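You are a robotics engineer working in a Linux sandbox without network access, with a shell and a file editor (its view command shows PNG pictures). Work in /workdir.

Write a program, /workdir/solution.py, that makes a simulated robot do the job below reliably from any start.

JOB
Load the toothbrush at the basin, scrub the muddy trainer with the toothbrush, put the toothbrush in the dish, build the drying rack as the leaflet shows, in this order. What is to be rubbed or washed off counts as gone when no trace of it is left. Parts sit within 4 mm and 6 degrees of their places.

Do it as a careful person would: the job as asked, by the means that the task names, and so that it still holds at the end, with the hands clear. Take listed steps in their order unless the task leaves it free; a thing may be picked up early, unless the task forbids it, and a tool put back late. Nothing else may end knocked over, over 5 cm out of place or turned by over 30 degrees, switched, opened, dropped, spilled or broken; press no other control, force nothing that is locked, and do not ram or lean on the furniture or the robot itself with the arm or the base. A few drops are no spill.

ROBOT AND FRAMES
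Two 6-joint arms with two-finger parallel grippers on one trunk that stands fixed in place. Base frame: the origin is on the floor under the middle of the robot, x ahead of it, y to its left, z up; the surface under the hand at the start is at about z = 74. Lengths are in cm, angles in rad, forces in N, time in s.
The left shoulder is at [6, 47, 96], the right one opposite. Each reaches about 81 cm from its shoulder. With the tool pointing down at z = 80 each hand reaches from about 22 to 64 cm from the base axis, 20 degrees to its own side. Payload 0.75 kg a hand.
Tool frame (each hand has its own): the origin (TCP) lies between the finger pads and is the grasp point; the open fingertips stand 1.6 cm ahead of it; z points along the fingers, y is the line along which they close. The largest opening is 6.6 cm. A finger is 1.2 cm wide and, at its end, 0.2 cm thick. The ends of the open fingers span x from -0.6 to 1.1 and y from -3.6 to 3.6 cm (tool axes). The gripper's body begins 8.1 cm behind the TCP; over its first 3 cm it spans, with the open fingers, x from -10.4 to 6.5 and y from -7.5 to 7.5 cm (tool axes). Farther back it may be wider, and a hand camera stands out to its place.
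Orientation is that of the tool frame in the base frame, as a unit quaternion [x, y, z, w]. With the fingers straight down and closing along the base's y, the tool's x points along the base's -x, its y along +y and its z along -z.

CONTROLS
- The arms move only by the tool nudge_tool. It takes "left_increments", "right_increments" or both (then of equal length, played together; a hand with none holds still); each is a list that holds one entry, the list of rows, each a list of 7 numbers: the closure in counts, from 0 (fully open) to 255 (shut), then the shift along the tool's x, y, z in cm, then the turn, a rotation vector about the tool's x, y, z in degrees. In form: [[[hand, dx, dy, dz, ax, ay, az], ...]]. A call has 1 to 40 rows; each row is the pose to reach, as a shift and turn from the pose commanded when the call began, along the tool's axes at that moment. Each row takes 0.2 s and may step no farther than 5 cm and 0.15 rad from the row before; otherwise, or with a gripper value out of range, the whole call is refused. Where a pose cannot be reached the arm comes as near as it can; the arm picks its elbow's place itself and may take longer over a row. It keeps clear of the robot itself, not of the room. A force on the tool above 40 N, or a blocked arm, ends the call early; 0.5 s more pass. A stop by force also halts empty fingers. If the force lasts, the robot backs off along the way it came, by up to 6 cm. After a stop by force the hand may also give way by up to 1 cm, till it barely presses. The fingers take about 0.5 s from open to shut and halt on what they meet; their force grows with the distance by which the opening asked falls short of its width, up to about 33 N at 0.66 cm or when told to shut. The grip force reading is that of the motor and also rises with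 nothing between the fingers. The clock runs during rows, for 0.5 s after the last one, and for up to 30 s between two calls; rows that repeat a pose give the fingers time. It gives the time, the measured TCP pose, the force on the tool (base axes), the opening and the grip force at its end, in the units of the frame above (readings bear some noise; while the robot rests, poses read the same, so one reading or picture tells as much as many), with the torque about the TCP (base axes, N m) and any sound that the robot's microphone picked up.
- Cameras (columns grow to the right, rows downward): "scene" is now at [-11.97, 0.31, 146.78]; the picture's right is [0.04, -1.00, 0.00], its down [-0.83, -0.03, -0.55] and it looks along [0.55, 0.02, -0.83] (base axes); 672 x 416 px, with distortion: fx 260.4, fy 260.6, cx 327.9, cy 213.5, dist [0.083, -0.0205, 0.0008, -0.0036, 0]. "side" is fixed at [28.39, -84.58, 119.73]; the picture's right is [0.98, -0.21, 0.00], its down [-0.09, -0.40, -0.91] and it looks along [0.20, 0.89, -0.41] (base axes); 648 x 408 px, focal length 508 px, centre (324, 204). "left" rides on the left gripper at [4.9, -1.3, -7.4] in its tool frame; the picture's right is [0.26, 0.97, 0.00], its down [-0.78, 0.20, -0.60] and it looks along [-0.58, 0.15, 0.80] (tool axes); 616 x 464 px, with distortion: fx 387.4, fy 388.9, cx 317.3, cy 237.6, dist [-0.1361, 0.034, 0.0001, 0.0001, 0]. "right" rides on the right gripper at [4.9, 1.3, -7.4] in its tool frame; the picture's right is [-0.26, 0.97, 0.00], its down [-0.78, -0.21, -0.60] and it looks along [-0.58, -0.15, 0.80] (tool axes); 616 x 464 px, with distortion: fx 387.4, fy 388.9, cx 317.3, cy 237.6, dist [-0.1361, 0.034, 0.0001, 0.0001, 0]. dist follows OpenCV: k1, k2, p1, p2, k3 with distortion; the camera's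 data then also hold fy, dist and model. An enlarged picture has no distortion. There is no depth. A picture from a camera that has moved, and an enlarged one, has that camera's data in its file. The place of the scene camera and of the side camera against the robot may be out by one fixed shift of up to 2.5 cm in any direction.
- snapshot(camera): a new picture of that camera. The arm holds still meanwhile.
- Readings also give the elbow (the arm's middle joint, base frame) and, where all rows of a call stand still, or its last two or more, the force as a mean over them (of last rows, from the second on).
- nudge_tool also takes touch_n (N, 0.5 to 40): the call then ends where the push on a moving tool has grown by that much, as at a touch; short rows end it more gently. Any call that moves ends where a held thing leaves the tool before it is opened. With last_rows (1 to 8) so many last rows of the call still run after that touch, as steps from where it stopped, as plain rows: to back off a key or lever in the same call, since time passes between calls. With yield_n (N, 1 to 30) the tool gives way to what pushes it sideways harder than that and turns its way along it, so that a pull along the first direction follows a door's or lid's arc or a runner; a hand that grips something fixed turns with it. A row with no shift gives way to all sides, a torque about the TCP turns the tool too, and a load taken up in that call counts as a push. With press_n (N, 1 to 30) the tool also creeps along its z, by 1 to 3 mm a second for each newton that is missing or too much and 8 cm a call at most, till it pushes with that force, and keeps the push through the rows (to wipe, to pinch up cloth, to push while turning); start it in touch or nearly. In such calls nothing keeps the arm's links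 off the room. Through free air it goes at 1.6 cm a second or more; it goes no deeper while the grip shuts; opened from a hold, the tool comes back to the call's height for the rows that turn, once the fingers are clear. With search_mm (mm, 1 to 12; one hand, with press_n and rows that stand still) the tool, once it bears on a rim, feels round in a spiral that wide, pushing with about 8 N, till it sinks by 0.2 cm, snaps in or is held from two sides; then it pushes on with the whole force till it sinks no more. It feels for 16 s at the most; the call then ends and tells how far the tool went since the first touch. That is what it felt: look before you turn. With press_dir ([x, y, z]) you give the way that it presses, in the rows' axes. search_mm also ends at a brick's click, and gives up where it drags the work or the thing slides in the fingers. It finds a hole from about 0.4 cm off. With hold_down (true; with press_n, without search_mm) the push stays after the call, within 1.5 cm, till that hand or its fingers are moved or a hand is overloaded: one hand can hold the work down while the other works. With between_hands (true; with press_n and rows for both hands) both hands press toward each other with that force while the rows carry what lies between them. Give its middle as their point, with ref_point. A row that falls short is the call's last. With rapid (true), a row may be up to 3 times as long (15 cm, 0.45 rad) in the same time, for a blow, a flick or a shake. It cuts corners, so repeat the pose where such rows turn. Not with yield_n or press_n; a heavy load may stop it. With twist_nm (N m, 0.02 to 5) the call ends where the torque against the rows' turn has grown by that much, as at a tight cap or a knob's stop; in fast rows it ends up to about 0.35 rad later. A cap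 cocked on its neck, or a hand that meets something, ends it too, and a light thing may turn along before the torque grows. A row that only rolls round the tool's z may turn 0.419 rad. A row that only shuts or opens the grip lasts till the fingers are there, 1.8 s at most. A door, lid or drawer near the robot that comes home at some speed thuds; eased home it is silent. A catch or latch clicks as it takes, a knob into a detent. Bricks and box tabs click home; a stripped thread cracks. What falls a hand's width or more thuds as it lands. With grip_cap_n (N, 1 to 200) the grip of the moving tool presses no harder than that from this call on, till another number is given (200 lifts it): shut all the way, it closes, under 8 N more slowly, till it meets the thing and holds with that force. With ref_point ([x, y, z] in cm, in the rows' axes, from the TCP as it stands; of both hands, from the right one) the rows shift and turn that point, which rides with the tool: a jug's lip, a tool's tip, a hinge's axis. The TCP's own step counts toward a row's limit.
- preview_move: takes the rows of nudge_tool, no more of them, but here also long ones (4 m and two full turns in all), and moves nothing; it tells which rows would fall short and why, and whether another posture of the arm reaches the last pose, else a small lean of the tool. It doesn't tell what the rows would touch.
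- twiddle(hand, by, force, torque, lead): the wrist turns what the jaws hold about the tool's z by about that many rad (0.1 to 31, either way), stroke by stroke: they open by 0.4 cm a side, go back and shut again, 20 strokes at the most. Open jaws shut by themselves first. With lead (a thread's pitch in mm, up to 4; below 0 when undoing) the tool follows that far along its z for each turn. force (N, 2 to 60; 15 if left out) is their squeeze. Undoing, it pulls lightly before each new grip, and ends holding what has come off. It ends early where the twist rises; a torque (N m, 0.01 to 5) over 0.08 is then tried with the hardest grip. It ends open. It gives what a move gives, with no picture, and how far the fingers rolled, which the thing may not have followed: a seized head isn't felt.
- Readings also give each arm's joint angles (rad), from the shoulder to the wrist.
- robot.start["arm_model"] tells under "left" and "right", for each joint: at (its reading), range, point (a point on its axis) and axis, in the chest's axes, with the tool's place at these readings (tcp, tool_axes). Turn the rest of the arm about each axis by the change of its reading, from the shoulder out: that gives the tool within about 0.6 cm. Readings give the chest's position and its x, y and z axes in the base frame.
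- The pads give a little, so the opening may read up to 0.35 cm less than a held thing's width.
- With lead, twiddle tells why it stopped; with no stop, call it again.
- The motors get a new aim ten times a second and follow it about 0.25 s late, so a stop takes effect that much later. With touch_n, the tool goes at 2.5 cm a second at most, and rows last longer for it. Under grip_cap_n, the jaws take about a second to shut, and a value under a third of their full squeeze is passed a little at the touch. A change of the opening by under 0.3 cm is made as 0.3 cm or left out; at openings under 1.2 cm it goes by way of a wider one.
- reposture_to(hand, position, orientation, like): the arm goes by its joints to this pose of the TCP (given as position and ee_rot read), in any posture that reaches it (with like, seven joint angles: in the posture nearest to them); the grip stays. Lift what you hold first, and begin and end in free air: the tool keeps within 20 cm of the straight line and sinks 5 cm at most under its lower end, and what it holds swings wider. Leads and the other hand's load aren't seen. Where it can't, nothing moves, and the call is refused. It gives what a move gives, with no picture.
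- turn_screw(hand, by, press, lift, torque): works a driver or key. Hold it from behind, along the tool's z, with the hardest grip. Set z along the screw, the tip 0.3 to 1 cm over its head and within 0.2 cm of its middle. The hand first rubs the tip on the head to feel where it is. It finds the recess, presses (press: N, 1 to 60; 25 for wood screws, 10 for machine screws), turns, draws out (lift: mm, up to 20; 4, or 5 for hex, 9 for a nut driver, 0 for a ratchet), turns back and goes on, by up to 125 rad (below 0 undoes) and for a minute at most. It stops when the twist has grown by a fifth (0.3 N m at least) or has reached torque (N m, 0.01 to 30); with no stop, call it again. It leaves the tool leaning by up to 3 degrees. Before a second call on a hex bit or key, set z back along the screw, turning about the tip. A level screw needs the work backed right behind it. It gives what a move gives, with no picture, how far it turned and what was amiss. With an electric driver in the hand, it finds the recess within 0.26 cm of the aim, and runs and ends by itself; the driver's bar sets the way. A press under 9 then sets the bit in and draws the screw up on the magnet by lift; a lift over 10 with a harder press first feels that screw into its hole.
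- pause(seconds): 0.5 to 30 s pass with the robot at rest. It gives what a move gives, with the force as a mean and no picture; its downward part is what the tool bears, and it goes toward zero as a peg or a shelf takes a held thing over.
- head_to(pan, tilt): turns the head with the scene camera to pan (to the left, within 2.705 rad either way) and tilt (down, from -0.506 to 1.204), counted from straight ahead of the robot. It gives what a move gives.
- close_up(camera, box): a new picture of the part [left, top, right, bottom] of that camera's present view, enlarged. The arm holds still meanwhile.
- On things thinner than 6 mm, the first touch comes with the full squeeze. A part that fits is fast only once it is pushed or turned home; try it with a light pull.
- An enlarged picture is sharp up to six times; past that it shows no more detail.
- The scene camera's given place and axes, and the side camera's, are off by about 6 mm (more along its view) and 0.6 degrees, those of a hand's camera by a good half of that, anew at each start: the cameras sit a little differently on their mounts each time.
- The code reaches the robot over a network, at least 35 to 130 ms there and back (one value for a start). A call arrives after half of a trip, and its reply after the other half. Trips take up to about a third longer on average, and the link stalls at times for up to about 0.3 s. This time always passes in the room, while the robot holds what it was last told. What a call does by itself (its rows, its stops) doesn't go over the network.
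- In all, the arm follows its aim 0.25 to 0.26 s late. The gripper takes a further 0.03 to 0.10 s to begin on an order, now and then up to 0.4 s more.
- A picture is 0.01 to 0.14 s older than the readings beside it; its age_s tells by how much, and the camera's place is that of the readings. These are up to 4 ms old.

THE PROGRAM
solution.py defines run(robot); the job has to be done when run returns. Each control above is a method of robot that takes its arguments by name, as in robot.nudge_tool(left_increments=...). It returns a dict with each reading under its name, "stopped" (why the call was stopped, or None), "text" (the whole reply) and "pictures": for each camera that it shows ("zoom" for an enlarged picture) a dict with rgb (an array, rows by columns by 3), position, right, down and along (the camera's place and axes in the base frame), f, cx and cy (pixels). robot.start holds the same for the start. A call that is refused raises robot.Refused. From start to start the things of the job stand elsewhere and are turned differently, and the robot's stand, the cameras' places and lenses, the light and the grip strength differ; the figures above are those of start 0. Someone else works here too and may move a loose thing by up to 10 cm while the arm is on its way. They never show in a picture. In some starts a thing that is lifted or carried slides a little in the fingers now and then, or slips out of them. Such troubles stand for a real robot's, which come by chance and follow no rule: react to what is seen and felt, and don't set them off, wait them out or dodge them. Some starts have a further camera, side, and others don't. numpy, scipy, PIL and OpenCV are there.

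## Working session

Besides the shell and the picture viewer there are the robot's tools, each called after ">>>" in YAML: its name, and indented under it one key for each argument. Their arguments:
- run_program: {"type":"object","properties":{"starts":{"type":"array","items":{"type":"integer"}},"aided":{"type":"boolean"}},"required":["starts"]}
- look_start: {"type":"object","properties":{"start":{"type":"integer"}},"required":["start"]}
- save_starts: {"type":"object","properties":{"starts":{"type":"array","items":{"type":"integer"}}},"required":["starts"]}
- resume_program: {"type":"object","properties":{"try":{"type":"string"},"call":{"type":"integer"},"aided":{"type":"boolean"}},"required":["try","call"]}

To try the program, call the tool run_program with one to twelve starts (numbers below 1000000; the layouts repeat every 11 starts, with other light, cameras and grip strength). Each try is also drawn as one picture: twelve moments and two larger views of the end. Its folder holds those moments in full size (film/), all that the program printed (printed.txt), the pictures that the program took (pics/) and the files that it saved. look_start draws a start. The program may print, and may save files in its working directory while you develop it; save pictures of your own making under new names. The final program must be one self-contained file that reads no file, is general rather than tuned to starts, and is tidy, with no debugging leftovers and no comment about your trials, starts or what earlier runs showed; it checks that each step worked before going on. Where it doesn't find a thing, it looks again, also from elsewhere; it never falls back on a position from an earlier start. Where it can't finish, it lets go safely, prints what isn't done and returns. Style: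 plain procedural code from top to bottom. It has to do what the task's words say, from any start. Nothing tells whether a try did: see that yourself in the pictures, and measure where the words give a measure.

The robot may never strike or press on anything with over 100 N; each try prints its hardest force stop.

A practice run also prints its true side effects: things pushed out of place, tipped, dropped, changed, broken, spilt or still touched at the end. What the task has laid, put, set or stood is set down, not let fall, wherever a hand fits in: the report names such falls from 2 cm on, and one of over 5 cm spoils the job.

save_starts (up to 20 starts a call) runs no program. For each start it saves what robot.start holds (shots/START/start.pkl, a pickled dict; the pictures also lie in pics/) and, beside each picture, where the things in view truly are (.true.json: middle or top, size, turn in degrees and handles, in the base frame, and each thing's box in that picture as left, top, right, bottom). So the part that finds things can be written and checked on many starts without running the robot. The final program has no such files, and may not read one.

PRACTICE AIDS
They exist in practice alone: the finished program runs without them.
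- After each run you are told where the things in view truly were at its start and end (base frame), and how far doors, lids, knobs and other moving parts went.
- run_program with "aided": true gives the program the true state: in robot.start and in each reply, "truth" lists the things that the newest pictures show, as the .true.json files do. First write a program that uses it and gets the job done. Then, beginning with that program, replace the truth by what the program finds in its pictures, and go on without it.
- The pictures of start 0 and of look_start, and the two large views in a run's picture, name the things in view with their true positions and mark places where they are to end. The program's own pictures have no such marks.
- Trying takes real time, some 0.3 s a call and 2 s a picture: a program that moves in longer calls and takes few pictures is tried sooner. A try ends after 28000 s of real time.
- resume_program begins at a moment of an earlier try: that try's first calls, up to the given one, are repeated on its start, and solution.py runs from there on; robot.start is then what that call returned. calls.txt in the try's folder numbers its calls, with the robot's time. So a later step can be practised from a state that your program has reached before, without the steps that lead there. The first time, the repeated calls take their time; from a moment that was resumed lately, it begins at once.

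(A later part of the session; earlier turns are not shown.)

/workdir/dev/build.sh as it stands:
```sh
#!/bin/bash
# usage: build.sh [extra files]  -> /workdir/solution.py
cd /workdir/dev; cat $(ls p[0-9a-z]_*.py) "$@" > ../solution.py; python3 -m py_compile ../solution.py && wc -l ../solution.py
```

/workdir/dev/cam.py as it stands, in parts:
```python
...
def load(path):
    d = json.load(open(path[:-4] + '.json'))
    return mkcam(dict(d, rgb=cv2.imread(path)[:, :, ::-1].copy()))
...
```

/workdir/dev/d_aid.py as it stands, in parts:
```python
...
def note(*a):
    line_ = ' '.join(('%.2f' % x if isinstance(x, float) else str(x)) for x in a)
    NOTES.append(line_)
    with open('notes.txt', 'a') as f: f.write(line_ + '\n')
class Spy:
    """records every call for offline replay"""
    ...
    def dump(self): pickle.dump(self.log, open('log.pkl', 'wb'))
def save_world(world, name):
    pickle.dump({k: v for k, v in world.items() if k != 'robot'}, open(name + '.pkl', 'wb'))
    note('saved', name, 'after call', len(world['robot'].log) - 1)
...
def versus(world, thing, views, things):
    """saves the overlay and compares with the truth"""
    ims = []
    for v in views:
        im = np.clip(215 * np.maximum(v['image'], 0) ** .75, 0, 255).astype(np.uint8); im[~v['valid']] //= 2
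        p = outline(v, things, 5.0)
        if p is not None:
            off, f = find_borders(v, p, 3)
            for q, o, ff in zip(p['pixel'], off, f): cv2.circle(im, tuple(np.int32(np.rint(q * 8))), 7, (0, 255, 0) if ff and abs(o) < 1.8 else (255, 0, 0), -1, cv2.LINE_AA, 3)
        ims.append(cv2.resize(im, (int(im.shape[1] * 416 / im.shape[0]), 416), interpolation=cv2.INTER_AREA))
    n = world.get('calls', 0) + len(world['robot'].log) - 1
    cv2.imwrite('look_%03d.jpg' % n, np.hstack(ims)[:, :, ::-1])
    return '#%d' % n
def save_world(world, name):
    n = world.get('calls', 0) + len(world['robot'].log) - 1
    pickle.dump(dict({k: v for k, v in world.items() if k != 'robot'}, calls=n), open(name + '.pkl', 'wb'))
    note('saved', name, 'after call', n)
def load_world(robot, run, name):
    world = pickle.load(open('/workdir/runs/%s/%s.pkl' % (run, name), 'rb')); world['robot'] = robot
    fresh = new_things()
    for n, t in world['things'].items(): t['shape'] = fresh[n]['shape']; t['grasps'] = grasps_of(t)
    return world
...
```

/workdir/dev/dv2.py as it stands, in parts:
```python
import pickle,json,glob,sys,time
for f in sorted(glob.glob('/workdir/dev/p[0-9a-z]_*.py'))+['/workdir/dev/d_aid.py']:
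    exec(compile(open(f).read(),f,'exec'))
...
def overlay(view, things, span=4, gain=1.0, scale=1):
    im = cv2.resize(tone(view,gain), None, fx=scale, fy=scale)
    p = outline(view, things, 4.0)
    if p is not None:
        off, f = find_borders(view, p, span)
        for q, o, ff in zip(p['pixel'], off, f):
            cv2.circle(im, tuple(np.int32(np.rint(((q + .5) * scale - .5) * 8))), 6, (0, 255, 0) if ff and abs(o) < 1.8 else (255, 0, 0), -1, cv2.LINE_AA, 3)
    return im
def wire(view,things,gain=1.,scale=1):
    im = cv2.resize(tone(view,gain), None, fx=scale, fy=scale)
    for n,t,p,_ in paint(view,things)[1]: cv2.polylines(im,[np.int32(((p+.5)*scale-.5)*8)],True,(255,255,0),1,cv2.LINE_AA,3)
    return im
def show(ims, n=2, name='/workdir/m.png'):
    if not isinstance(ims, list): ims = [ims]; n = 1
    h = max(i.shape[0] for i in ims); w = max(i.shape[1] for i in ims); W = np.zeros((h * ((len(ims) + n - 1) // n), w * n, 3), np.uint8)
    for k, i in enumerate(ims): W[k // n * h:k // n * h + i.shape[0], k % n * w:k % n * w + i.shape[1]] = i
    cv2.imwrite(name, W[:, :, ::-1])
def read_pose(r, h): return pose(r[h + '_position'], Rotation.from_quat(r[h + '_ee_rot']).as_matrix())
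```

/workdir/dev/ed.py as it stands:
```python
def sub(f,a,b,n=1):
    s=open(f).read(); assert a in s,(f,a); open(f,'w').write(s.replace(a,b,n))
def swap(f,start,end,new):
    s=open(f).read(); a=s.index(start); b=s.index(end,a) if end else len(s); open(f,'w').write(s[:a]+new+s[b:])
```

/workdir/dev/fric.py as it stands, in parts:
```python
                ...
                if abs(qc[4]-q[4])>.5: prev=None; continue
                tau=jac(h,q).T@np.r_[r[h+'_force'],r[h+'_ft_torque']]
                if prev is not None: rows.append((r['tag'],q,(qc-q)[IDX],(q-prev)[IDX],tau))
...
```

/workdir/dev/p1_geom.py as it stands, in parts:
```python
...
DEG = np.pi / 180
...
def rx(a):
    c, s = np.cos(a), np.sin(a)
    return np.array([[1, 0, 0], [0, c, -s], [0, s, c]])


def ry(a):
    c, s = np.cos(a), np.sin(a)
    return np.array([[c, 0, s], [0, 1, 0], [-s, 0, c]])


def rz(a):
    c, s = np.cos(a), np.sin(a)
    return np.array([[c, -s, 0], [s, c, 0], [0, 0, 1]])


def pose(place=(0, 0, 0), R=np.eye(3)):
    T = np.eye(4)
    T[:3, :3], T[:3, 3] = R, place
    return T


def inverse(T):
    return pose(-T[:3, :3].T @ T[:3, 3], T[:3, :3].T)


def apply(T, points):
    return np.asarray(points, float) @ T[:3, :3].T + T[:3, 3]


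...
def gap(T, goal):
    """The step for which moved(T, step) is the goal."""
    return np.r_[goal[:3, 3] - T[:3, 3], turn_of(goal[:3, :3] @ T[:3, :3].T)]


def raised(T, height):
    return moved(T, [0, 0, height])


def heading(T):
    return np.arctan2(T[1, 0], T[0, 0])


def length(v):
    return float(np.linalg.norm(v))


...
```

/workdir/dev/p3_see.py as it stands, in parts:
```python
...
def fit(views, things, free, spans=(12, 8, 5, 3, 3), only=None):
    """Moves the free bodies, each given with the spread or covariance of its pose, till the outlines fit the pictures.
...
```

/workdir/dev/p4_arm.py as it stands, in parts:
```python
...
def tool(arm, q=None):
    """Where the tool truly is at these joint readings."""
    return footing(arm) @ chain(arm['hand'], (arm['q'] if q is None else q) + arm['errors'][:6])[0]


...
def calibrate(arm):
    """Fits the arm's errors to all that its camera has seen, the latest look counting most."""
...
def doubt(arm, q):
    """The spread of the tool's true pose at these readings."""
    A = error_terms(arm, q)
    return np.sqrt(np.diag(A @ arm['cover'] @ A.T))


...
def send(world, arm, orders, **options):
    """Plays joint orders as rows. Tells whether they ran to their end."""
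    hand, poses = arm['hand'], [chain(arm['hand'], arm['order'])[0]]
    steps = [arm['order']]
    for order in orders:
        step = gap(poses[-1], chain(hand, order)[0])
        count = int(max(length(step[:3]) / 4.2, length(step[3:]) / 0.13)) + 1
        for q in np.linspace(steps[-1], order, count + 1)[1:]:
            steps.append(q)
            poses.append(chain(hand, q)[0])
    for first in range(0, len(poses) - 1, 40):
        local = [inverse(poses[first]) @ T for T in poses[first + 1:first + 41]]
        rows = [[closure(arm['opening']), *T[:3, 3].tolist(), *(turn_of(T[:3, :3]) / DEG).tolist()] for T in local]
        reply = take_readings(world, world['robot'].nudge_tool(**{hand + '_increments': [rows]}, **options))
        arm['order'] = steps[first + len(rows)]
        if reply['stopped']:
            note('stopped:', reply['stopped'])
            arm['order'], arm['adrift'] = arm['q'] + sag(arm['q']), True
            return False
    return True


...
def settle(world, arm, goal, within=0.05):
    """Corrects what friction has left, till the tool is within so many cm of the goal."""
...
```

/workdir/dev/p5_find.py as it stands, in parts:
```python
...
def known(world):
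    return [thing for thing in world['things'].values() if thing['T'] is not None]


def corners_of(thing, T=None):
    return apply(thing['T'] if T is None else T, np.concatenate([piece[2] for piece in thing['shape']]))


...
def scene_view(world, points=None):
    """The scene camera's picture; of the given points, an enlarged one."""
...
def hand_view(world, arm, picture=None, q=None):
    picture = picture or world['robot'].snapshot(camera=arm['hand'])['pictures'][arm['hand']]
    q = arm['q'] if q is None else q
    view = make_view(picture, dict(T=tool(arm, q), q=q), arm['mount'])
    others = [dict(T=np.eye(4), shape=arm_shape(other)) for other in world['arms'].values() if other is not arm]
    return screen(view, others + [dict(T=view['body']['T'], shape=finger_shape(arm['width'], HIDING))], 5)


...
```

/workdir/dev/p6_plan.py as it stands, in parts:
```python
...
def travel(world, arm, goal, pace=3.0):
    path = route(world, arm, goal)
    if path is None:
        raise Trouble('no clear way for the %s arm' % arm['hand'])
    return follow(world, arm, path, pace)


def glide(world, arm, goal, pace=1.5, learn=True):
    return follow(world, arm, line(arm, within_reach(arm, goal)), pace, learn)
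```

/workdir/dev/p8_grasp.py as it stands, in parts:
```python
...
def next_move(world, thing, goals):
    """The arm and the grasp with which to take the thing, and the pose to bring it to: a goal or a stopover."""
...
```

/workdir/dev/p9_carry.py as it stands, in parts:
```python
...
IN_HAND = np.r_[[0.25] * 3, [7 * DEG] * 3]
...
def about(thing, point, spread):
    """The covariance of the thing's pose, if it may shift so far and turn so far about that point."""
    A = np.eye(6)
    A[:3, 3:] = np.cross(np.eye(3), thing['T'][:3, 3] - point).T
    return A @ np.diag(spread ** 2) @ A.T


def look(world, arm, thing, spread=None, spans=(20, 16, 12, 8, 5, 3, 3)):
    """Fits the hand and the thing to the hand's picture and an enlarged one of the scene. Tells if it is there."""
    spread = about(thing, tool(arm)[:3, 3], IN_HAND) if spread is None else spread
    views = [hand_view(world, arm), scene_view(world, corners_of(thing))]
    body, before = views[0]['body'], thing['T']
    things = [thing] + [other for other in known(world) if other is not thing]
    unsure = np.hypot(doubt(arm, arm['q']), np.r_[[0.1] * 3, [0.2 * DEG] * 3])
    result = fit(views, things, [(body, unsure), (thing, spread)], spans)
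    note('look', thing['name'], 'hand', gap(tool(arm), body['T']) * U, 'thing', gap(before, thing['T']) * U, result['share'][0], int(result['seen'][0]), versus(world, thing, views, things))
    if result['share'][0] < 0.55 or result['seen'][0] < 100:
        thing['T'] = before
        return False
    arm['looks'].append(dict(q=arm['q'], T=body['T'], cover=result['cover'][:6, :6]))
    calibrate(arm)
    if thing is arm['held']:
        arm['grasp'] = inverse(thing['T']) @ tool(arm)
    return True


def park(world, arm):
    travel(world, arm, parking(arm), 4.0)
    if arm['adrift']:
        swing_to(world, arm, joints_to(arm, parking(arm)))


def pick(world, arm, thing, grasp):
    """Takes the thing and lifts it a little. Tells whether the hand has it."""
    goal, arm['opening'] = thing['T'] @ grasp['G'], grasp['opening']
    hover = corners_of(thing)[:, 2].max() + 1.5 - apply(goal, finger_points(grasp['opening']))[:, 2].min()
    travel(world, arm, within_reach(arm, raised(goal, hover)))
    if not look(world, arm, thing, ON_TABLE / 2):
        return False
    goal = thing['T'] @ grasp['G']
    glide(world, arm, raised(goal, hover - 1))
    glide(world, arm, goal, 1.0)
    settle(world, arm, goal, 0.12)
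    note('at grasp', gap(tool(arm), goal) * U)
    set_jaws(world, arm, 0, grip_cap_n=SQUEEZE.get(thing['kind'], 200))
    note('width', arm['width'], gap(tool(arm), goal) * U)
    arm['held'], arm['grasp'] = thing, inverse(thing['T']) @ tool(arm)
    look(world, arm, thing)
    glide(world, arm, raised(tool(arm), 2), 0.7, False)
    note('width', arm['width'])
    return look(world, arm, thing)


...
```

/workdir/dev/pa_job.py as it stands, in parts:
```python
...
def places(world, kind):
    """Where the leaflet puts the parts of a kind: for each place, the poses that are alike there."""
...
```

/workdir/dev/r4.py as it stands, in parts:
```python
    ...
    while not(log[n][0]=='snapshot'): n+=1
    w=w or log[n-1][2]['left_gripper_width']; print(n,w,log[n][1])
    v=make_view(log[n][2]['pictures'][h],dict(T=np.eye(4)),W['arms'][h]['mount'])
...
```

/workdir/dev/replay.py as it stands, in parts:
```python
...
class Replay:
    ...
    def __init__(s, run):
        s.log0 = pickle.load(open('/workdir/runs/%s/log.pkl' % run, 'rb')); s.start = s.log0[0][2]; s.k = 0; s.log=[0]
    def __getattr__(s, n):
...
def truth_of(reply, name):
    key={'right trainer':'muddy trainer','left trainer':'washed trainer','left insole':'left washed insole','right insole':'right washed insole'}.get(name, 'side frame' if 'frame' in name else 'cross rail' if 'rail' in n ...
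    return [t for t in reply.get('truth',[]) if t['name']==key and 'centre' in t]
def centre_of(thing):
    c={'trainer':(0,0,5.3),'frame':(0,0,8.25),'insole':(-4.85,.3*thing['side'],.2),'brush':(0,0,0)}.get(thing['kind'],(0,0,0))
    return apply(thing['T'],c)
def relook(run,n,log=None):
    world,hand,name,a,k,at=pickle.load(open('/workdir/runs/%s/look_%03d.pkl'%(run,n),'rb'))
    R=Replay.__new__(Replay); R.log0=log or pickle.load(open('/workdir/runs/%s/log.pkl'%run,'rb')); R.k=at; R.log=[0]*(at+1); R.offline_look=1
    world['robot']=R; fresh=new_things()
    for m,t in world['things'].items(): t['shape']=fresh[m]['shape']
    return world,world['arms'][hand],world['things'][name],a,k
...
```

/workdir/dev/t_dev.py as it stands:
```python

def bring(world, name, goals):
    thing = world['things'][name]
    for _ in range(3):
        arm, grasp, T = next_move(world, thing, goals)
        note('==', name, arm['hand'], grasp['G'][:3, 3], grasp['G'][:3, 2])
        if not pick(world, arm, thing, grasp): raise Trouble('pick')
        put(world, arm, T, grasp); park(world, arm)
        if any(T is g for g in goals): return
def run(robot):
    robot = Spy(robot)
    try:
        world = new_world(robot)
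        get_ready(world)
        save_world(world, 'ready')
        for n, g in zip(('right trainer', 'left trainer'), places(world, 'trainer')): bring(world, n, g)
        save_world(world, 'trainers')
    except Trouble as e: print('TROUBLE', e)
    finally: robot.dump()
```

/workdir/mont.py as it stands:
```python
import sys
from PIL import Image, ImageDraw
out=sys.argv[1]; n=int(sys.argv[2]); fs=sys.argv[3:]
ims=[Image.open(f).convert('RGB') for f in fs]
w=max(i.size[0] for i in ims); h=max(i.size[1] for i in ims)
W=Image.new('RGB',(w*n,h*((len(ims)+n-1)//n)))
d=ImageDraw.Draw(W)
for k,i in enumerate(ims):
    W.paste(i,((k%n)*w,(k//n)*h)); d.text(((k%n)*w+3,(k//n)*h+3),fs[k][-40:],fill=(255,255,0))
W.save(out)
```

View /workdir/m.png

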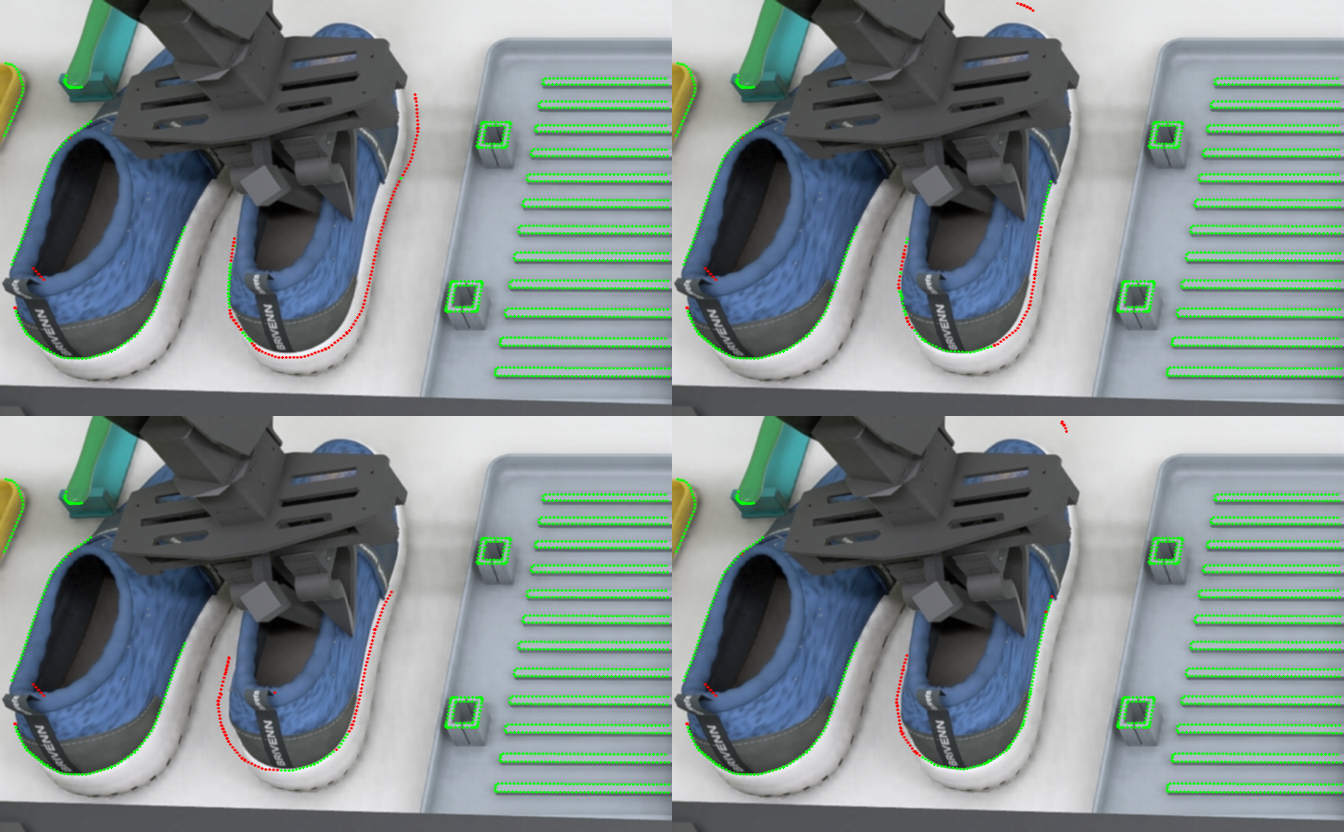

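```bash
cd /workdir/dev; cat > r6.py <<'EOF'
exec(open('/workdir/dev/replay.py').read())
log=pickle.load(open('../runs/011_start0/log.pkl','rb'))
ims=[]
for n in (45,55,58,72):
    im=log[n][2]['pictures']['zoom']['rgb']; x=200 if n<70 else 220
    ims.append(cv2.resize(im[100:416,x:x+220],None,fx=1.6,fy=1.6,interpolation=cv2.INTER_CUBIC)); print(log[n][2]['pictures']['zoom']['f'],truth_of(log[n][2],'right trainer'))
show(ims,4)
EOF
python3 r6.py
```

```text
1338.8 [{'name': 'muddy trainer', 'centre': [35.5, 33.7, 79.3], 'size': [25.8, 9.5, 10.6], 'yaw': 3.0, 'tilt': 0, 'foot_top_z': [74.0, 84.6]}]
1338.8 [{'name': 'muddy trainer', 'centre': [35.4, 34.4, 79.8], 'size': [25.8, 9.5, 10.6], 'yaw': 5.0, 'tilt': 9, 'foot_top_z': [73.8, 85.9]}]
1308.0 [{'name': 'muddy trainer', 'centre': [35.5, 34.4, 81.9], 'size': [25.8, 9.5, 10.6], 'yaw': 5.0, 'tilt': 9, 'foot_top_z': [75.8, 87.9]}]
1309.3 [{'name': 'muddy trainer', 'centre': [33.2, 5.5, 80.2], 'size': [25.8, 9.5, 10.6], 'yaw': 3.0, 'tilt': 0, 'foot_top_z': [74.9, 85.5]}]
```

View /workdir/m.png

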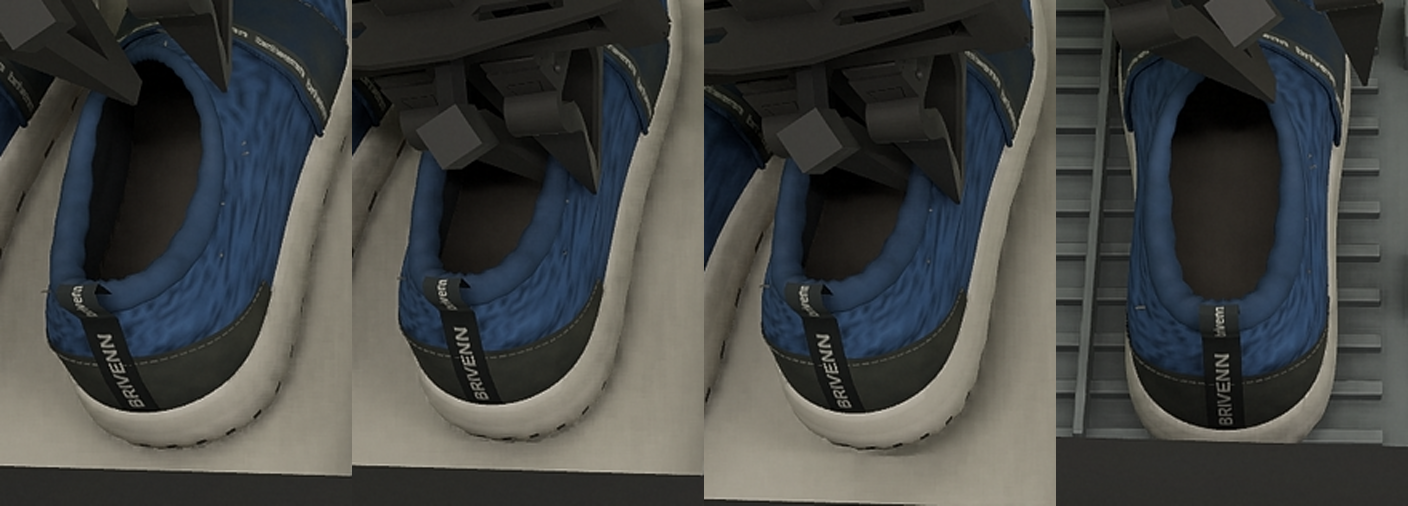

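```bash
cd /workdir/dev; cat > r5.py <<'EOF'
exec(open('/workdir/dev/replay.py').read())
world,arm,thing,a,k=relook('011_start0',55)
views=[hand_view(world, arm), scene_view(world, corners_of(thing))]; things=known(world); T0=thing['T'].copy()
g=centre_of(thing)-[35.5,33.7,79.3]; print(g)
ims=[]
for R in (rx(9*DEG),rx(8*DEG)@ry(4*DEG)):
    thing['T']=pose(np.array([35.4,34.4,79.8])+g,rz(5*DEG)@R)@pose([0,0,-5.3])
    ims+=[overlay(views[1],things,scale=2)[250:,300:900],wire(views[1],[thing],scale=2)[250:,300:900]]
show(ims,2)
EOF
python3 r5.py
```

```text
[-0.04 -0.7   0.  ]
```

View /workdir/m.png

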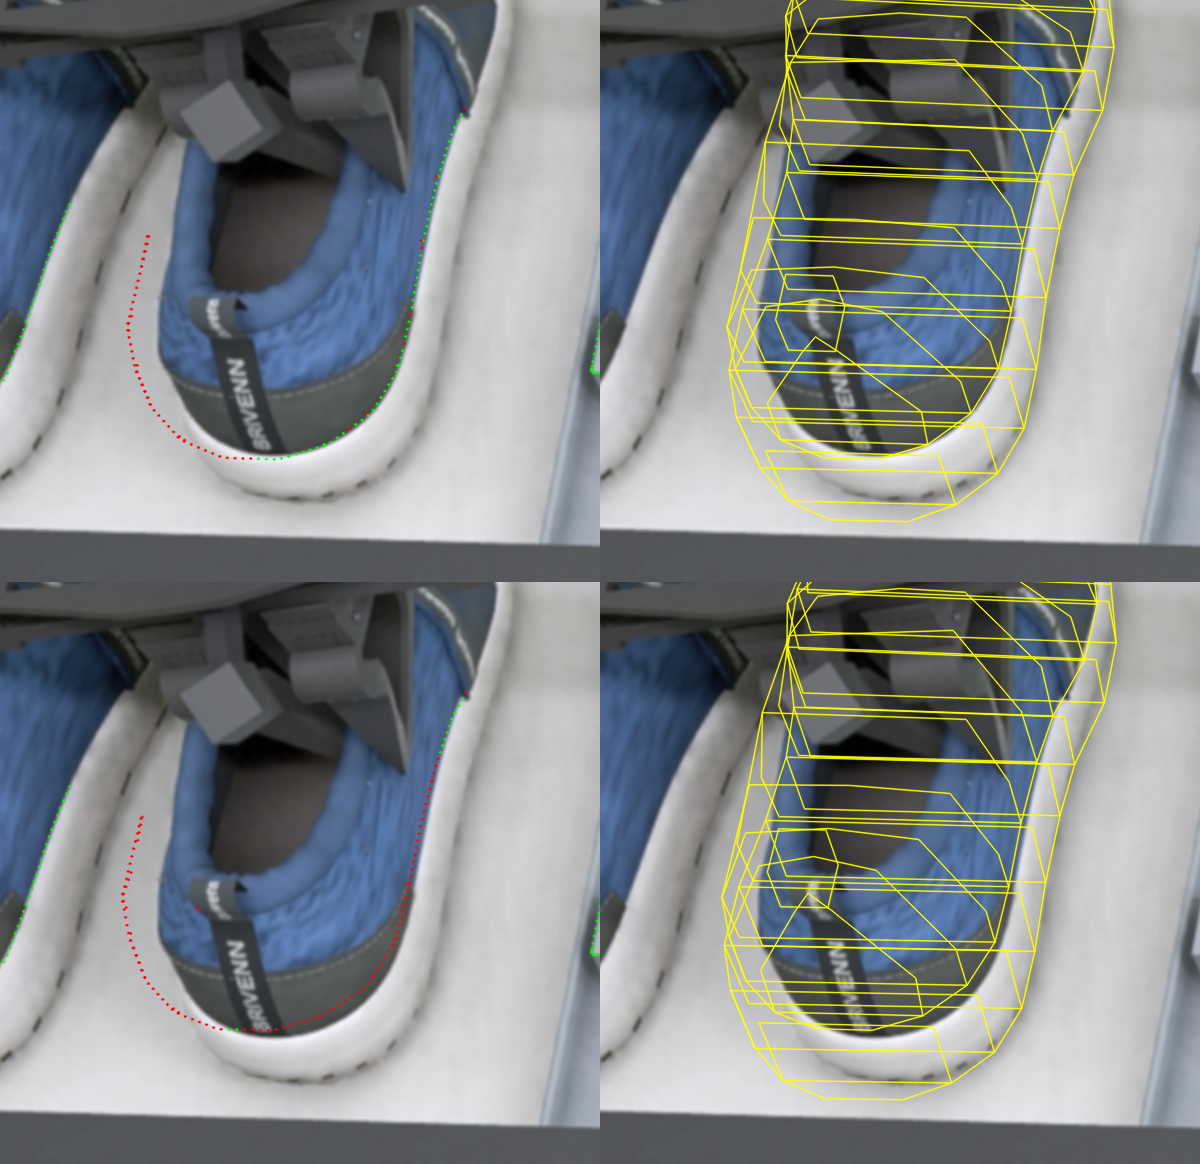

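```bash
cd /workdir/dev; python3 - <<'EOF'
from ed import *
swap('p9_carry.py','def look(','def park','''def look(world, arm, thing, spread=None, spans=(20, 16, 12, 8, 5, 3, 3)):
    """Fits the hand and the thing to the hand's picture and an enlarged one of the scene. Tells if it is there."""
    spread = about(thing, tool(arm)[:3, 3], IN_HAND) if spread is None else spread
    views = [hand_view(world, arm), scene_view(world, corners_of(thing))]
    body, before = views[0]['body'], thing['T']
    things = [thing] + [other for other in known(world) if other is not thing]
    pinched = thing is arm['held'] and thing['kind'] == 'trainer'
    unsure = np.hypot(doubt(arm, arm['q']), np.r_[[0.1] * 3, [0.2 * DEG] * 3])
    result = fit(views, things, [(body, unsure), (thing, spread)], spans, things[pinched:])
    note('look', thing['name'], 'hand', gap(tool(arm), body['T']) * U, 'thing', gap(before, thing['T']) * U, result['share'][0], int(result['seen'][0]), versus(world, thing, views, things))
    if not pinched and (result['share'][0] < 0.55 or result['seen'][0] < 100):
        thing['T'] = before
        return False
    arm['looks'].append(dict(q=arm['q'], T=body['T'], cover=result['cover'][:6, :6]))
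    calibrate(arm)
    if pinched:
        thing['T'] = tool(arm) @ inverse(arm['grasp'])
    elif thing is arm['held']:
        arm['grasp'] = inverse(thing['T']) @ tool(arm)
    return True


''')
sub('p9_carry.py',"""    look(world, arm, thing)
    glide(world, arm, raised(tool(arm), 2), 0.7, False)
    note('width', arm['width'])
    return look(world, arm, thing)""","""    glide(world, arm, raised(tool(arm), 2), 0.7, False)
    note('width', arm['width'])
    return thing['kind'] == 'trainer' or look(world, arm, thing)""")
sub('p9_carry.py',"""    look(world, arm, thing)
    glide(world, arm, raised(goal @ arm['grasp'], 0.8), 1.0)
    look(world, arm, thing)
    settle(""","""    look(world, arm, thing)
    glide(world, arm, raised(goal @ arm['grasp'], 1.0), 1.0)
    settle(""")
sub('d_aid.py',"    return '#%d' % n","""    ts = [t for r in world['robot'].log[-2:] if r != 0 for t in r[2].get('truth', []) if 'centre' in t and t['name'] == TRUE_NAME(thing['name'])]
    tr = [t for r in world['robot'].log if r != 0 for t in r[2].get('truth', []) if t['name'] == 'rack tray']
    if not ts or not tr: return '#%d' % n
    c = centre_of(thing) - np.r_[world['things']['tray']['T'][:2, 3] - tr[-1]['centre'][:2], 0]; t = min(ts, key=lambda t: length(c - t['centre']))
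    return '#%d err %s yaw %.1f/%s tilt %.1f/%s' % (n, c - t['centre'], heading(thing['T']) / DEG, t.get('yaw'), np.arccos(thing['T'][2, 2]) / DEG, t.get('tilt'))
def TRUE_NAME(name):
    return {'right trainer': 'muddy trainer', 'left trainer': 'washed trainer', 'left insole': 'left washed insole', 'right insole': 'right washed insole'}.get(name, 'side frame' if 'frame' in name else 'cross rail' if 'rail' in name else name)
def centre_of(thing):
    return apply(thing['T'], {'trainer': (0, 0, 5.3), 'frame': (0, 0, 8.25), 'insole': (-4.85, .3 * thing['side'], .2)}.get(thing['kind'], (0, 0, 0)))""")
swap('t_dev.py','def run',None,'''def run(robot):
    robot = Spy(robot)
    try:
        world = load_world(robot, '011_start0', 'ready')
        for n, g in zip(('right trainer', 'left trainer'), places(world, 'trainer')): bring(world, n, g)
        save_world(world, 'trainers')
        th = world['things']; name = max(['frame1', 'frame2'], key=lambda n: th[n]['T'][1, 3]); goals = places(world, 'frame')[1]
        arm, grasp, T = next_move(world, th[name], goals)
        note('==', name, arm['hand'], grasp['G'][:3, 3], grasp['G'][:3, 2], T[:3, 3])
        pick(world, arm, th[name], grasp)
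        travel(world, arm, raised(T @ arm['grasp'], 5), 2.0)
        look(world, arm, th[name])
        glide(world, arm, raised(T @ arm['grasp'], 3), 1.0)
        look(world, arm, th[name])
        world['goal'] = T
        save_world(world, 'hover')
    except Trouble as e: print('TROUBLE', e)
    finally: robot.dump()
''')
EOF
./build.sh d_aid.py t_dev.py
```

```text
1439 ../solution.py
```

>>> resume_program:
  try: "011_start0"
  call: 42
  aided: true

```text
start 0: the program ran to its end; ended at 138 s after 61 calls; force stops 3, the hardest at 40 N; side effects: dry frame0 is still touched; picture: runs/012_start0/film.png
truly, at the start (base frame, cm): toothbrush middle [51.9, 53.9, 76.0], turned 5.0 degrees; basin middle [67.3, 40.6, 77.0], turned -162.0 degrees; muddy trainer middle [35.5, 33.7, 79.3], turned 3.0 degrees; dish top [34.3, 61.7, 74.4], turned -88.0 degrees; rack tray middle [33.9, 10.9, 75.4], turned -89.0 degrees; side frame middle [63.0, 18.8, 74.6], turned 88.0 degrees; cross rail middle [37.3, -8.7, 74.9], turned -2.0 degrees; side frame middle [61.8, -2.9, 74.6], turned 92.0 degrees; cross rail middle [38.0, -15.4, 74.9], turned 0.0 degrees; washed trainer middle [35.0, 45.5, 79.3], turned 0.0 degrees; left washed insole middle [35.8, -23.7, 75.8], turned 1.0 degrees; right washed insole middle [36.0, -35.5, 75.8], turned 1.0 degrees; insole ball middle [44.9, -23.7, 75.8], turned to -0.0 degrees (shut -50.0, open 65.0); insole toe middle [50.2, -24.0, 75.8], turned to 0.0 degrees (shut -50.0, open 65.0); brush rest middle [50.0, 53.7, 75.1], turned -85.0 degrees; insole rest middle [42.4, -29.5, 74.8], turned -89.0 degrees
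truly, at the end (base frame, cm): toothbrush middle [51.9, 53.9, 76.0], turned 5.0 degrees; basin middle [67.3, 40.6, 77.0], turned -162.0 degrees; muddy trainer middle [34.4, 5.1, 80.2], turned 3.0 degrees; dish top [34.3, 61.7, 74.4], turned -88.0 degrees; rack tray middle [33.9, 10.9, 75.4], turned -89.0 degrees; side frame middle [46.0, 36.7, 77.4], turned -21.0 degrees; cross rail middle [37.3, -8.7, 74.9], turned -2.0 degrees; side frame middle [61.8, -2.9, 74.6], turned 92.0 degrees; cross rail middle [38.0, -15.4, 74.9], turned 0.0 degrees; washed trainer middle [34.1, 16.8, 80.2], turned 2.0 degrees; left washed insole middle [35.8, -23.7, 75.8], turned 1.0 degrees; right washed insole middle [36.0, -35.5, 75.8], turned 1.0 degrees; brush rest middle [50.0, 53.7, 75.1], turned -85.0 degrees; dish middle [34.3, 61.7, 74.8], turned -88.0 degrees
truly, parts that move: insole ball turns from -50 (shut) to 65 (open) degrees: -0 at the start, -0 to -0 on the way, -0 at the end; insole toe turns from -50 (shut) to 65 (open) degrees: 0 at the start, 0 to 0 on the way, 0 at the end; insole ball turns from -50 (shut) to 65 (open) degrees: -0 at the start, -0 to -0 on the way, -0 at the end; insole ball turns from -50 (shut) to 65 (open) degrees: -0 at the start, -0 to -0 on the way, -0 at the end; insole toe turns from -50 (shut) to 65 (open) degrees: 0 at the start, 0 to 0 on the way, 0 at the end; insole toe turns from -50 (shut) to 65 (open) degrees: 0 at the start, 0 to 0 on the way, 0 at the end
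solution.py:1390: RuntimeWarning: invalid value encountered in arccos
  return '#%d err %s yaw %.1f/%s tilt %.1f/%s' % (n, c - t['centre'], heading(thing['T']) / DEG, t.get('yaw'), np.arccos(thing['T'][2, 2]) / DEG, t.get('tilt'))
```

```bash
cd /workdir/runs/012_start0; cut -c1-230 notes.txt; tail -12 calls.txt | cut -c1-250
```

```text
move right trainer -0.00
== right trainer left [-4.2  -2.39  7.33] [ 0.   -0.33 -0.95]
look right trainer hand [-0.09 -0.05 -0.06 -0.07 -0.02  0.11] thing [-0.02 -0.   -0.   -0.   -0.   -0.1 ] 0.96 1665 #45 err [0.05 0.06 0.  ] yaw 3.3/3.0 tilt 0.0/0
stopped: stopped in row 9 (left hand): the force on the tool passed its limit at 40 N (the readings are from after the stop); the commanded pose is now the measured one
at grasp [ 0.06 -0.1  -0.01 -0.19  0.14 -0.02]
width 0.34 [ 0.06 -0.02 -0.09 -0.13  0.58  0.53]
width 0.34
look right trainer hand [-0.13  0.   -0.02  0.01  0.12 -0.03] thing [0. 0. 0. 0. 0. 0.] 0.04 524 #55 err [-0.19  0.21 -0.07] yaw 1.4/3.0 tilt 0.3/1
down [-0.01 -0.03 -0.06  0.1   0.19  0.31]
look right trainer hand [-0.   -0.03  0.04 -0.01 -0.14  0.03] thing [ 0.45 -0.18  0.   -0.    0.    1.2 ] 0.93 1386 #62 err [ 0.2   0.03 -0.08] yaw 2.8/3.0 tilt nan/0
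placed [-0.45  0.18 -0.    0.   -0.   -1.2 ]
move left trainer -0.00
== left trainer left [-4.2   2.39  7.33] [ 0.    0.33 -0.95]
look left trainer hand [-0.04  0.04  0.05  0.06  0.03 -0.05] thing [ 0.    0.01 -0.    0.   -0.   -0.01] 0.95 1245 #67 err [ 0.09  0.03 -0.  ] yaw 0.1/0.0 tilt 0.0/0
stopped: stopped in row 9 (left hand): the force on the tool passed its limit at 40 N (the readings are from after the stop); the commanded pose is now the measured one
at grasp [ 0.03 -0.08 -0.06 -0.23 -0.02  0.03]
width 0.34 [ 0.15 -0.13  0.13 -0.22 -0.31 -0.37]
width 0.34
look left trainer hand [-0.04  0.12 -0.06 -0.22  0.12 -0.12] thing [0. 0. 0. 0. 0. 0.] 0.43 441 #76 err [-0.11 -0.42  0.09] yaw 1.6/0.0 tilt 0.0/3
down [-0.12 -0.18 -0.   -0.05 -0.11  0.13]
stopped: stopped in row 1 (left hand): the force on the tool passed its limit at 40 N (the readings are from after the stop); the commanded pose is now the measured one
look left trainer hand [-0.06  0.08  0.09 -0.07 -0.26 -0.17] thing [ 0.51  0.37 -0.   -0.    0.    0.65] 0.86 849 #84 err [ 0.16  0.07 -0.08] yaw 2.2/2.0 tilt 0.0/0
placed [-0.51 -0.37  0.    0.   -0.   -0.65]
saved trainers after call 86
move frame1 -0.74
== frame1 left [-0.74  1.29  5.2 ] [ 0.5  -0.87 -0.  ] [54.25 36.   74.6 ]
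look frame1 hand [-0.01  0.05 -0.26 -0.13  0.03  0.02] thing [ 0.01 -0.01  0.   -0.    0.   -0.03] 0.95 2309 #89 err [-0.02  0.01  0.  ] yaw -2.1/88.0 tilt 90.0/90
at grasp [ 0.05 -0.02  0.01 -0.02 -0.11  0.28]
width 1.29 [ 0.07 -0.01 -0.01 -0.14 -0.11  0.46]
width 1.29
look frame1 hand [-0.03  0.01 -0.03 -0.02  0.04 -0.05] thing [ 0.04  0.02 -0.09 -0.29 -0.16 -0.2 ] 0.95 1893 #97 err [ 0.09  0.04 -0.09] yaw -2.6/-67.0 tilt 90.0/90
look frame1 hand [-0.03 -0.01  0.11 -0.32 -0.02 -0.12] thing [-0.04 -0.03  0.14 -0.33 -0.07 -0.11] 1.00 2412 #100 err [-0.08  0.01  0.04] yaw -90.5/-152.0 tilt 90.2/90
look frame1 hand [-0.07  0.03  0.05 -0.05  0.   -0.05] thing [-0.02  0.02  0.03  0.02 -0.12 -0.08] 1.00 2389 #103 err [-0.1   0.05  0.01] yaw -90.3/-21.0 tilt 89.6/90
saved hover after call 103
92 123.5 s nudge_tool
93 124.5 s nudge_tool
94 125.8 s nudge_tool
95 127.6 s nudge_tool
96 127.7 s snapshot
97 127.8 s close_up
98 135.2 s nudge_tool
99 135.3 s snapshot
100 135.5 s close_up
101 137.5 s nudge_tool
102 137.6 s snapshot
103 137.7 s close_up
```

View /workdir/runs/012_start0/film.png

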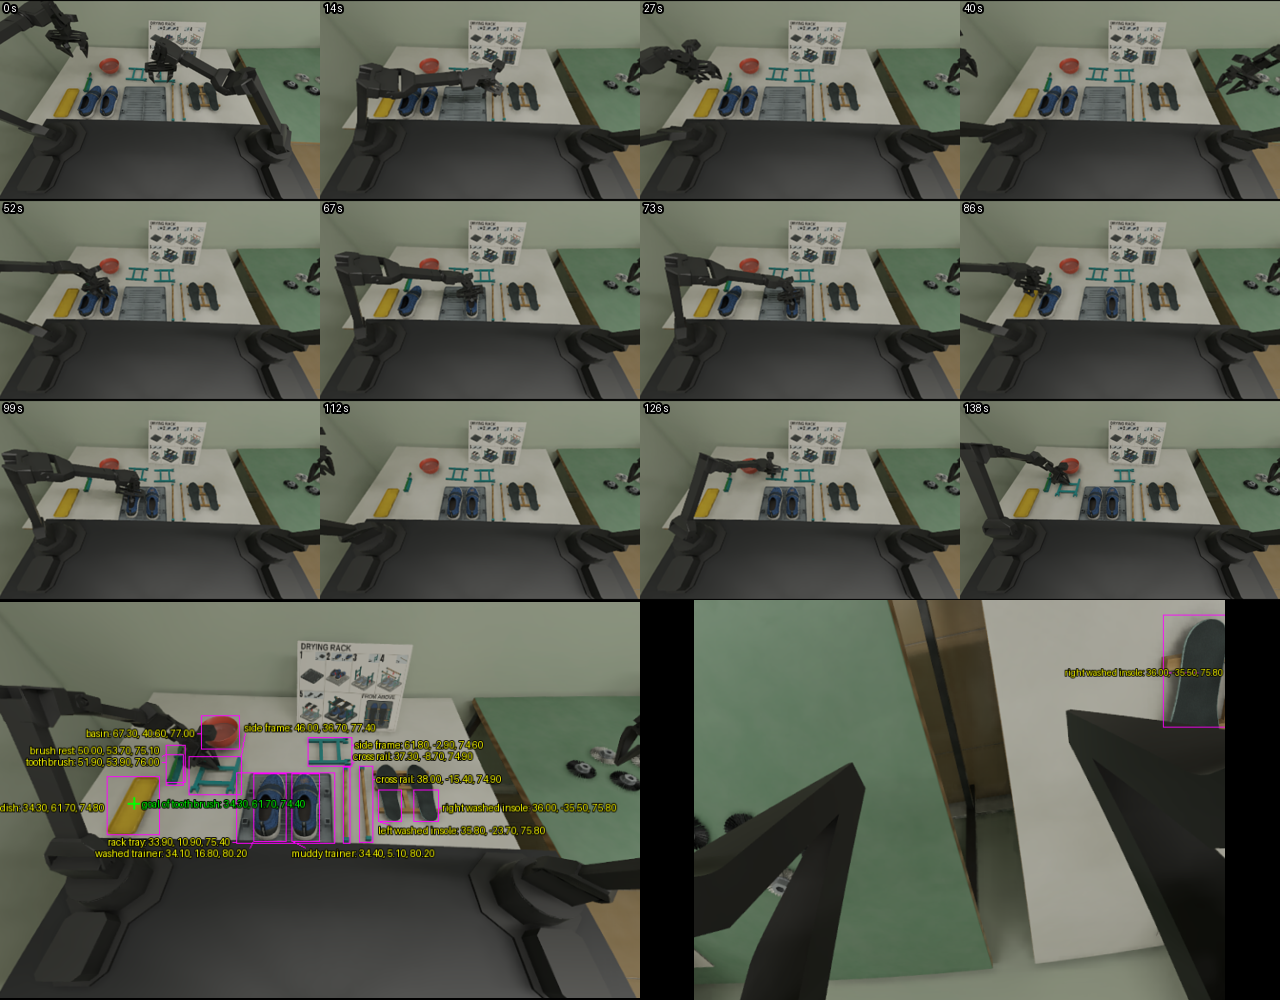

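```bash
cd /workdir/dev; cat > calls.py <<'EOF'
exec(open('/workdir/dev/replay.py').read())
run,hand,a,b=sys.argv[1],sys.argv[2],int(sys.argv[3]),int(sys.argv[4]); log=pickle.load(open('/workdir/runs/%s/log.pkl'%run,'rb'))
off=sum(l[0].isdigit() for l in open('/workdir/runs/%s/calls.txt'%run))-(len(log)-1)
for n in range(a,b+1):
    name,k,r=log[n-off]
    if hand+'_position' in r: print(n,name[:5],len(k.get(hand+'_increments',[[]])[0]),np.array(r[hand+'_position']),'F',np.array(r[hand+'_force']),'M',np.array(r[hand+'_ft_torque']),'w',r[hand+'_gripper_width'],r[hand+'_grip_force'],(r['stopped'] or '')[:60], r['text'][r['text'].find('sound'):][:80] if 'sound' in r['text'] else '')
EOF
python3 calls.py 012_start0 left 43 84; python3 ../mont.py /workdir/m.png 1 ../runs/012_start0/look_0{55,76}.jpg
```

```text
43 nudge 17 [31.52 30.85 88.41] F [1.7 0.1 5.2] M [ 0.08  0.2  -0.18] w 3.19 0.1  
46 nudge 2 [31.64 30.9  87.52] F [ 1.1 -1.9  4.4] M [ 0.05  0.21 -0.12] w 3.19 0.1  
47 nudge 9 [31.37 30.88 82.17] F [-6.1  0.5  0.3] M [ 0.04 -0.22  0.07] w 3.19 0.0 stopped in row 9 (left hand): the force on the tool passed i 
48 nudge 2 [31.99 30.74 82.02] F [-17.8   3.7  23.3] M [ 1.1  -0.83  0.59] w 3.15 0.1  
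49 nudge 1 [31.92 30.87 81.82] F [3.1 0.  4.9] M [0.06 0.07 0.02] w 3.15 0.0  
50 nudge 1 [31.73 30.91 81.85] F [ 7.4 -1.2 -0.8] M [ 0.08  0.17 -0.05] w 3.19 0.1  
51 nudge 2 [31.73 30.84 81.91] F [ 4.5 -1.3 -0.4] M [-0.08  0.12 -0.02] w 0.34 32.8  
52 nudge 6 [31.73 30.91 83.69] F [-0.7 -0.4 -9.7] M [-0.1  -0.14  0.13] w 0.34 33.3  
53 nudge 20 [30.55  4.04 85.29] F [ 1.3 -0.9  2.4] M [ 0.2   0.2  -0.11] w 0.34 32.4  
56 nudge 5 [30.58  3.92 83.47] F [ 2.5 -1.   2.5] M [ 0.13  0.26 -0.04] w 0.34 33.3  
57 nudge 2 [30.64  3.88 82.96] F [-5.4  9.2  1.1] M [ 0.12  0.29 -0.06] w 0.34 33.0  
58 nudge 4 [30.61  3.96 82.51] F [-1.4  1.   4.9] M [0.11 0.02 0.03] w 0.34 32.8  
59 nudge 2 [30.5   3.76 82.51] F [ 0.4 -1.6  4.8] M [ 0.17  0.12 -0.01] w 3.23 0.0  
60 nudge 9 [30.71  4.   88.5 ] F [-0.5 -0.5 -6.4] M [-0.21 -0.09  0.11] w 3.23 0.2  
63 nudge 21 [ 28.09  61.19 108.12] F [8.4 5.1 4.3] M [ 0.12 -0.25  0.03] w 3.23 0.0  
64 repos 0 [ 27.88  61.28 108.05] F [2.6 0.7 3.3] M [0.03 0.07 0.02] w 3.23 0.0  
65 nudge 12 [30.67 48.2  88.35] F [0.7 0.2 4.6] M [0.05 0.24 0.05] w 3.23 0.0  
68 nudge 3 [30.65 48.39 87.29] F [ 0.  -1.7  4.9] M [0.  0.2 0.1] w 3.23 0.0  
69 nudge 9 [30.59 48.53 81.93] F [-5.3  0.3 -1.5] M [-0.09 -0.22 -0.07] w 3.23 0.0 stopped in row 9 (left hand): the force on the tool passed i 
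70 nudge 2 [30.81 48.51 81.84] F [-8.9 -0.3  8.4] M [-0.2   0.02 -0.05] w 3.19 0.0  
71 nudge 1 [30.65 48.64 81.72] F [ 1.1 -0.5  7.2] M [0.04 0.2  0.05] w 3.19 0.1  
72 nudge 2 [30.53 48.68 81.53] F [ 0.2 -1.5  2.9] M [ 0.07  0.09 -0.03] w 0.34 33.3  
73 nudge 6 [30.53 48.6  83.62] F [ 0.4  0.7 -9.9] M [ 0.   -0.18 -0.11] w 0.34 32.6  
74 nudge 21 [30.02 20.26 85.55] F [ 2.1 -0.7  2.4] M [ 0.28  0.19 -0.01] w 0.34 32.7  
77 nudge 5 [29.86 20.08 83.59] F [-0.4  0.7  0.6] M [0.22 0.3  0.05] w 0.34 33.1  
78 nudge 1 [29.78 19.92 83.24] F [ 1.8 -0.6  2.1] M [0.22 0.32 0.09] w 0.34 33.4  
79 nudge 1 [29.85 19.97 83.21] F [ 5.2 -7.5 -6. ] M [-0.2   0.04  0.04] w 0.34 33.0  
80 nudge 4 [29.96 20.21 82.77] F [-3.8  2.2  5.9] M [ 0.05  0.02 -0.01] w 0.34 33.5  
81 nudge 2 [29.96 20.17 82.87] F [-3.1  2.4  0.6] M [-0.06 -0.1  -0.02] w 2.28 0.1 stopped in row 1 (left hand): the force on the tool passed i 
82 nudge 9 [30.06 20.32 88.88] F [ 0.  -0.3 -6. ] M [-0.16 -0.21 -0.03] w 3.19 0.0  
```

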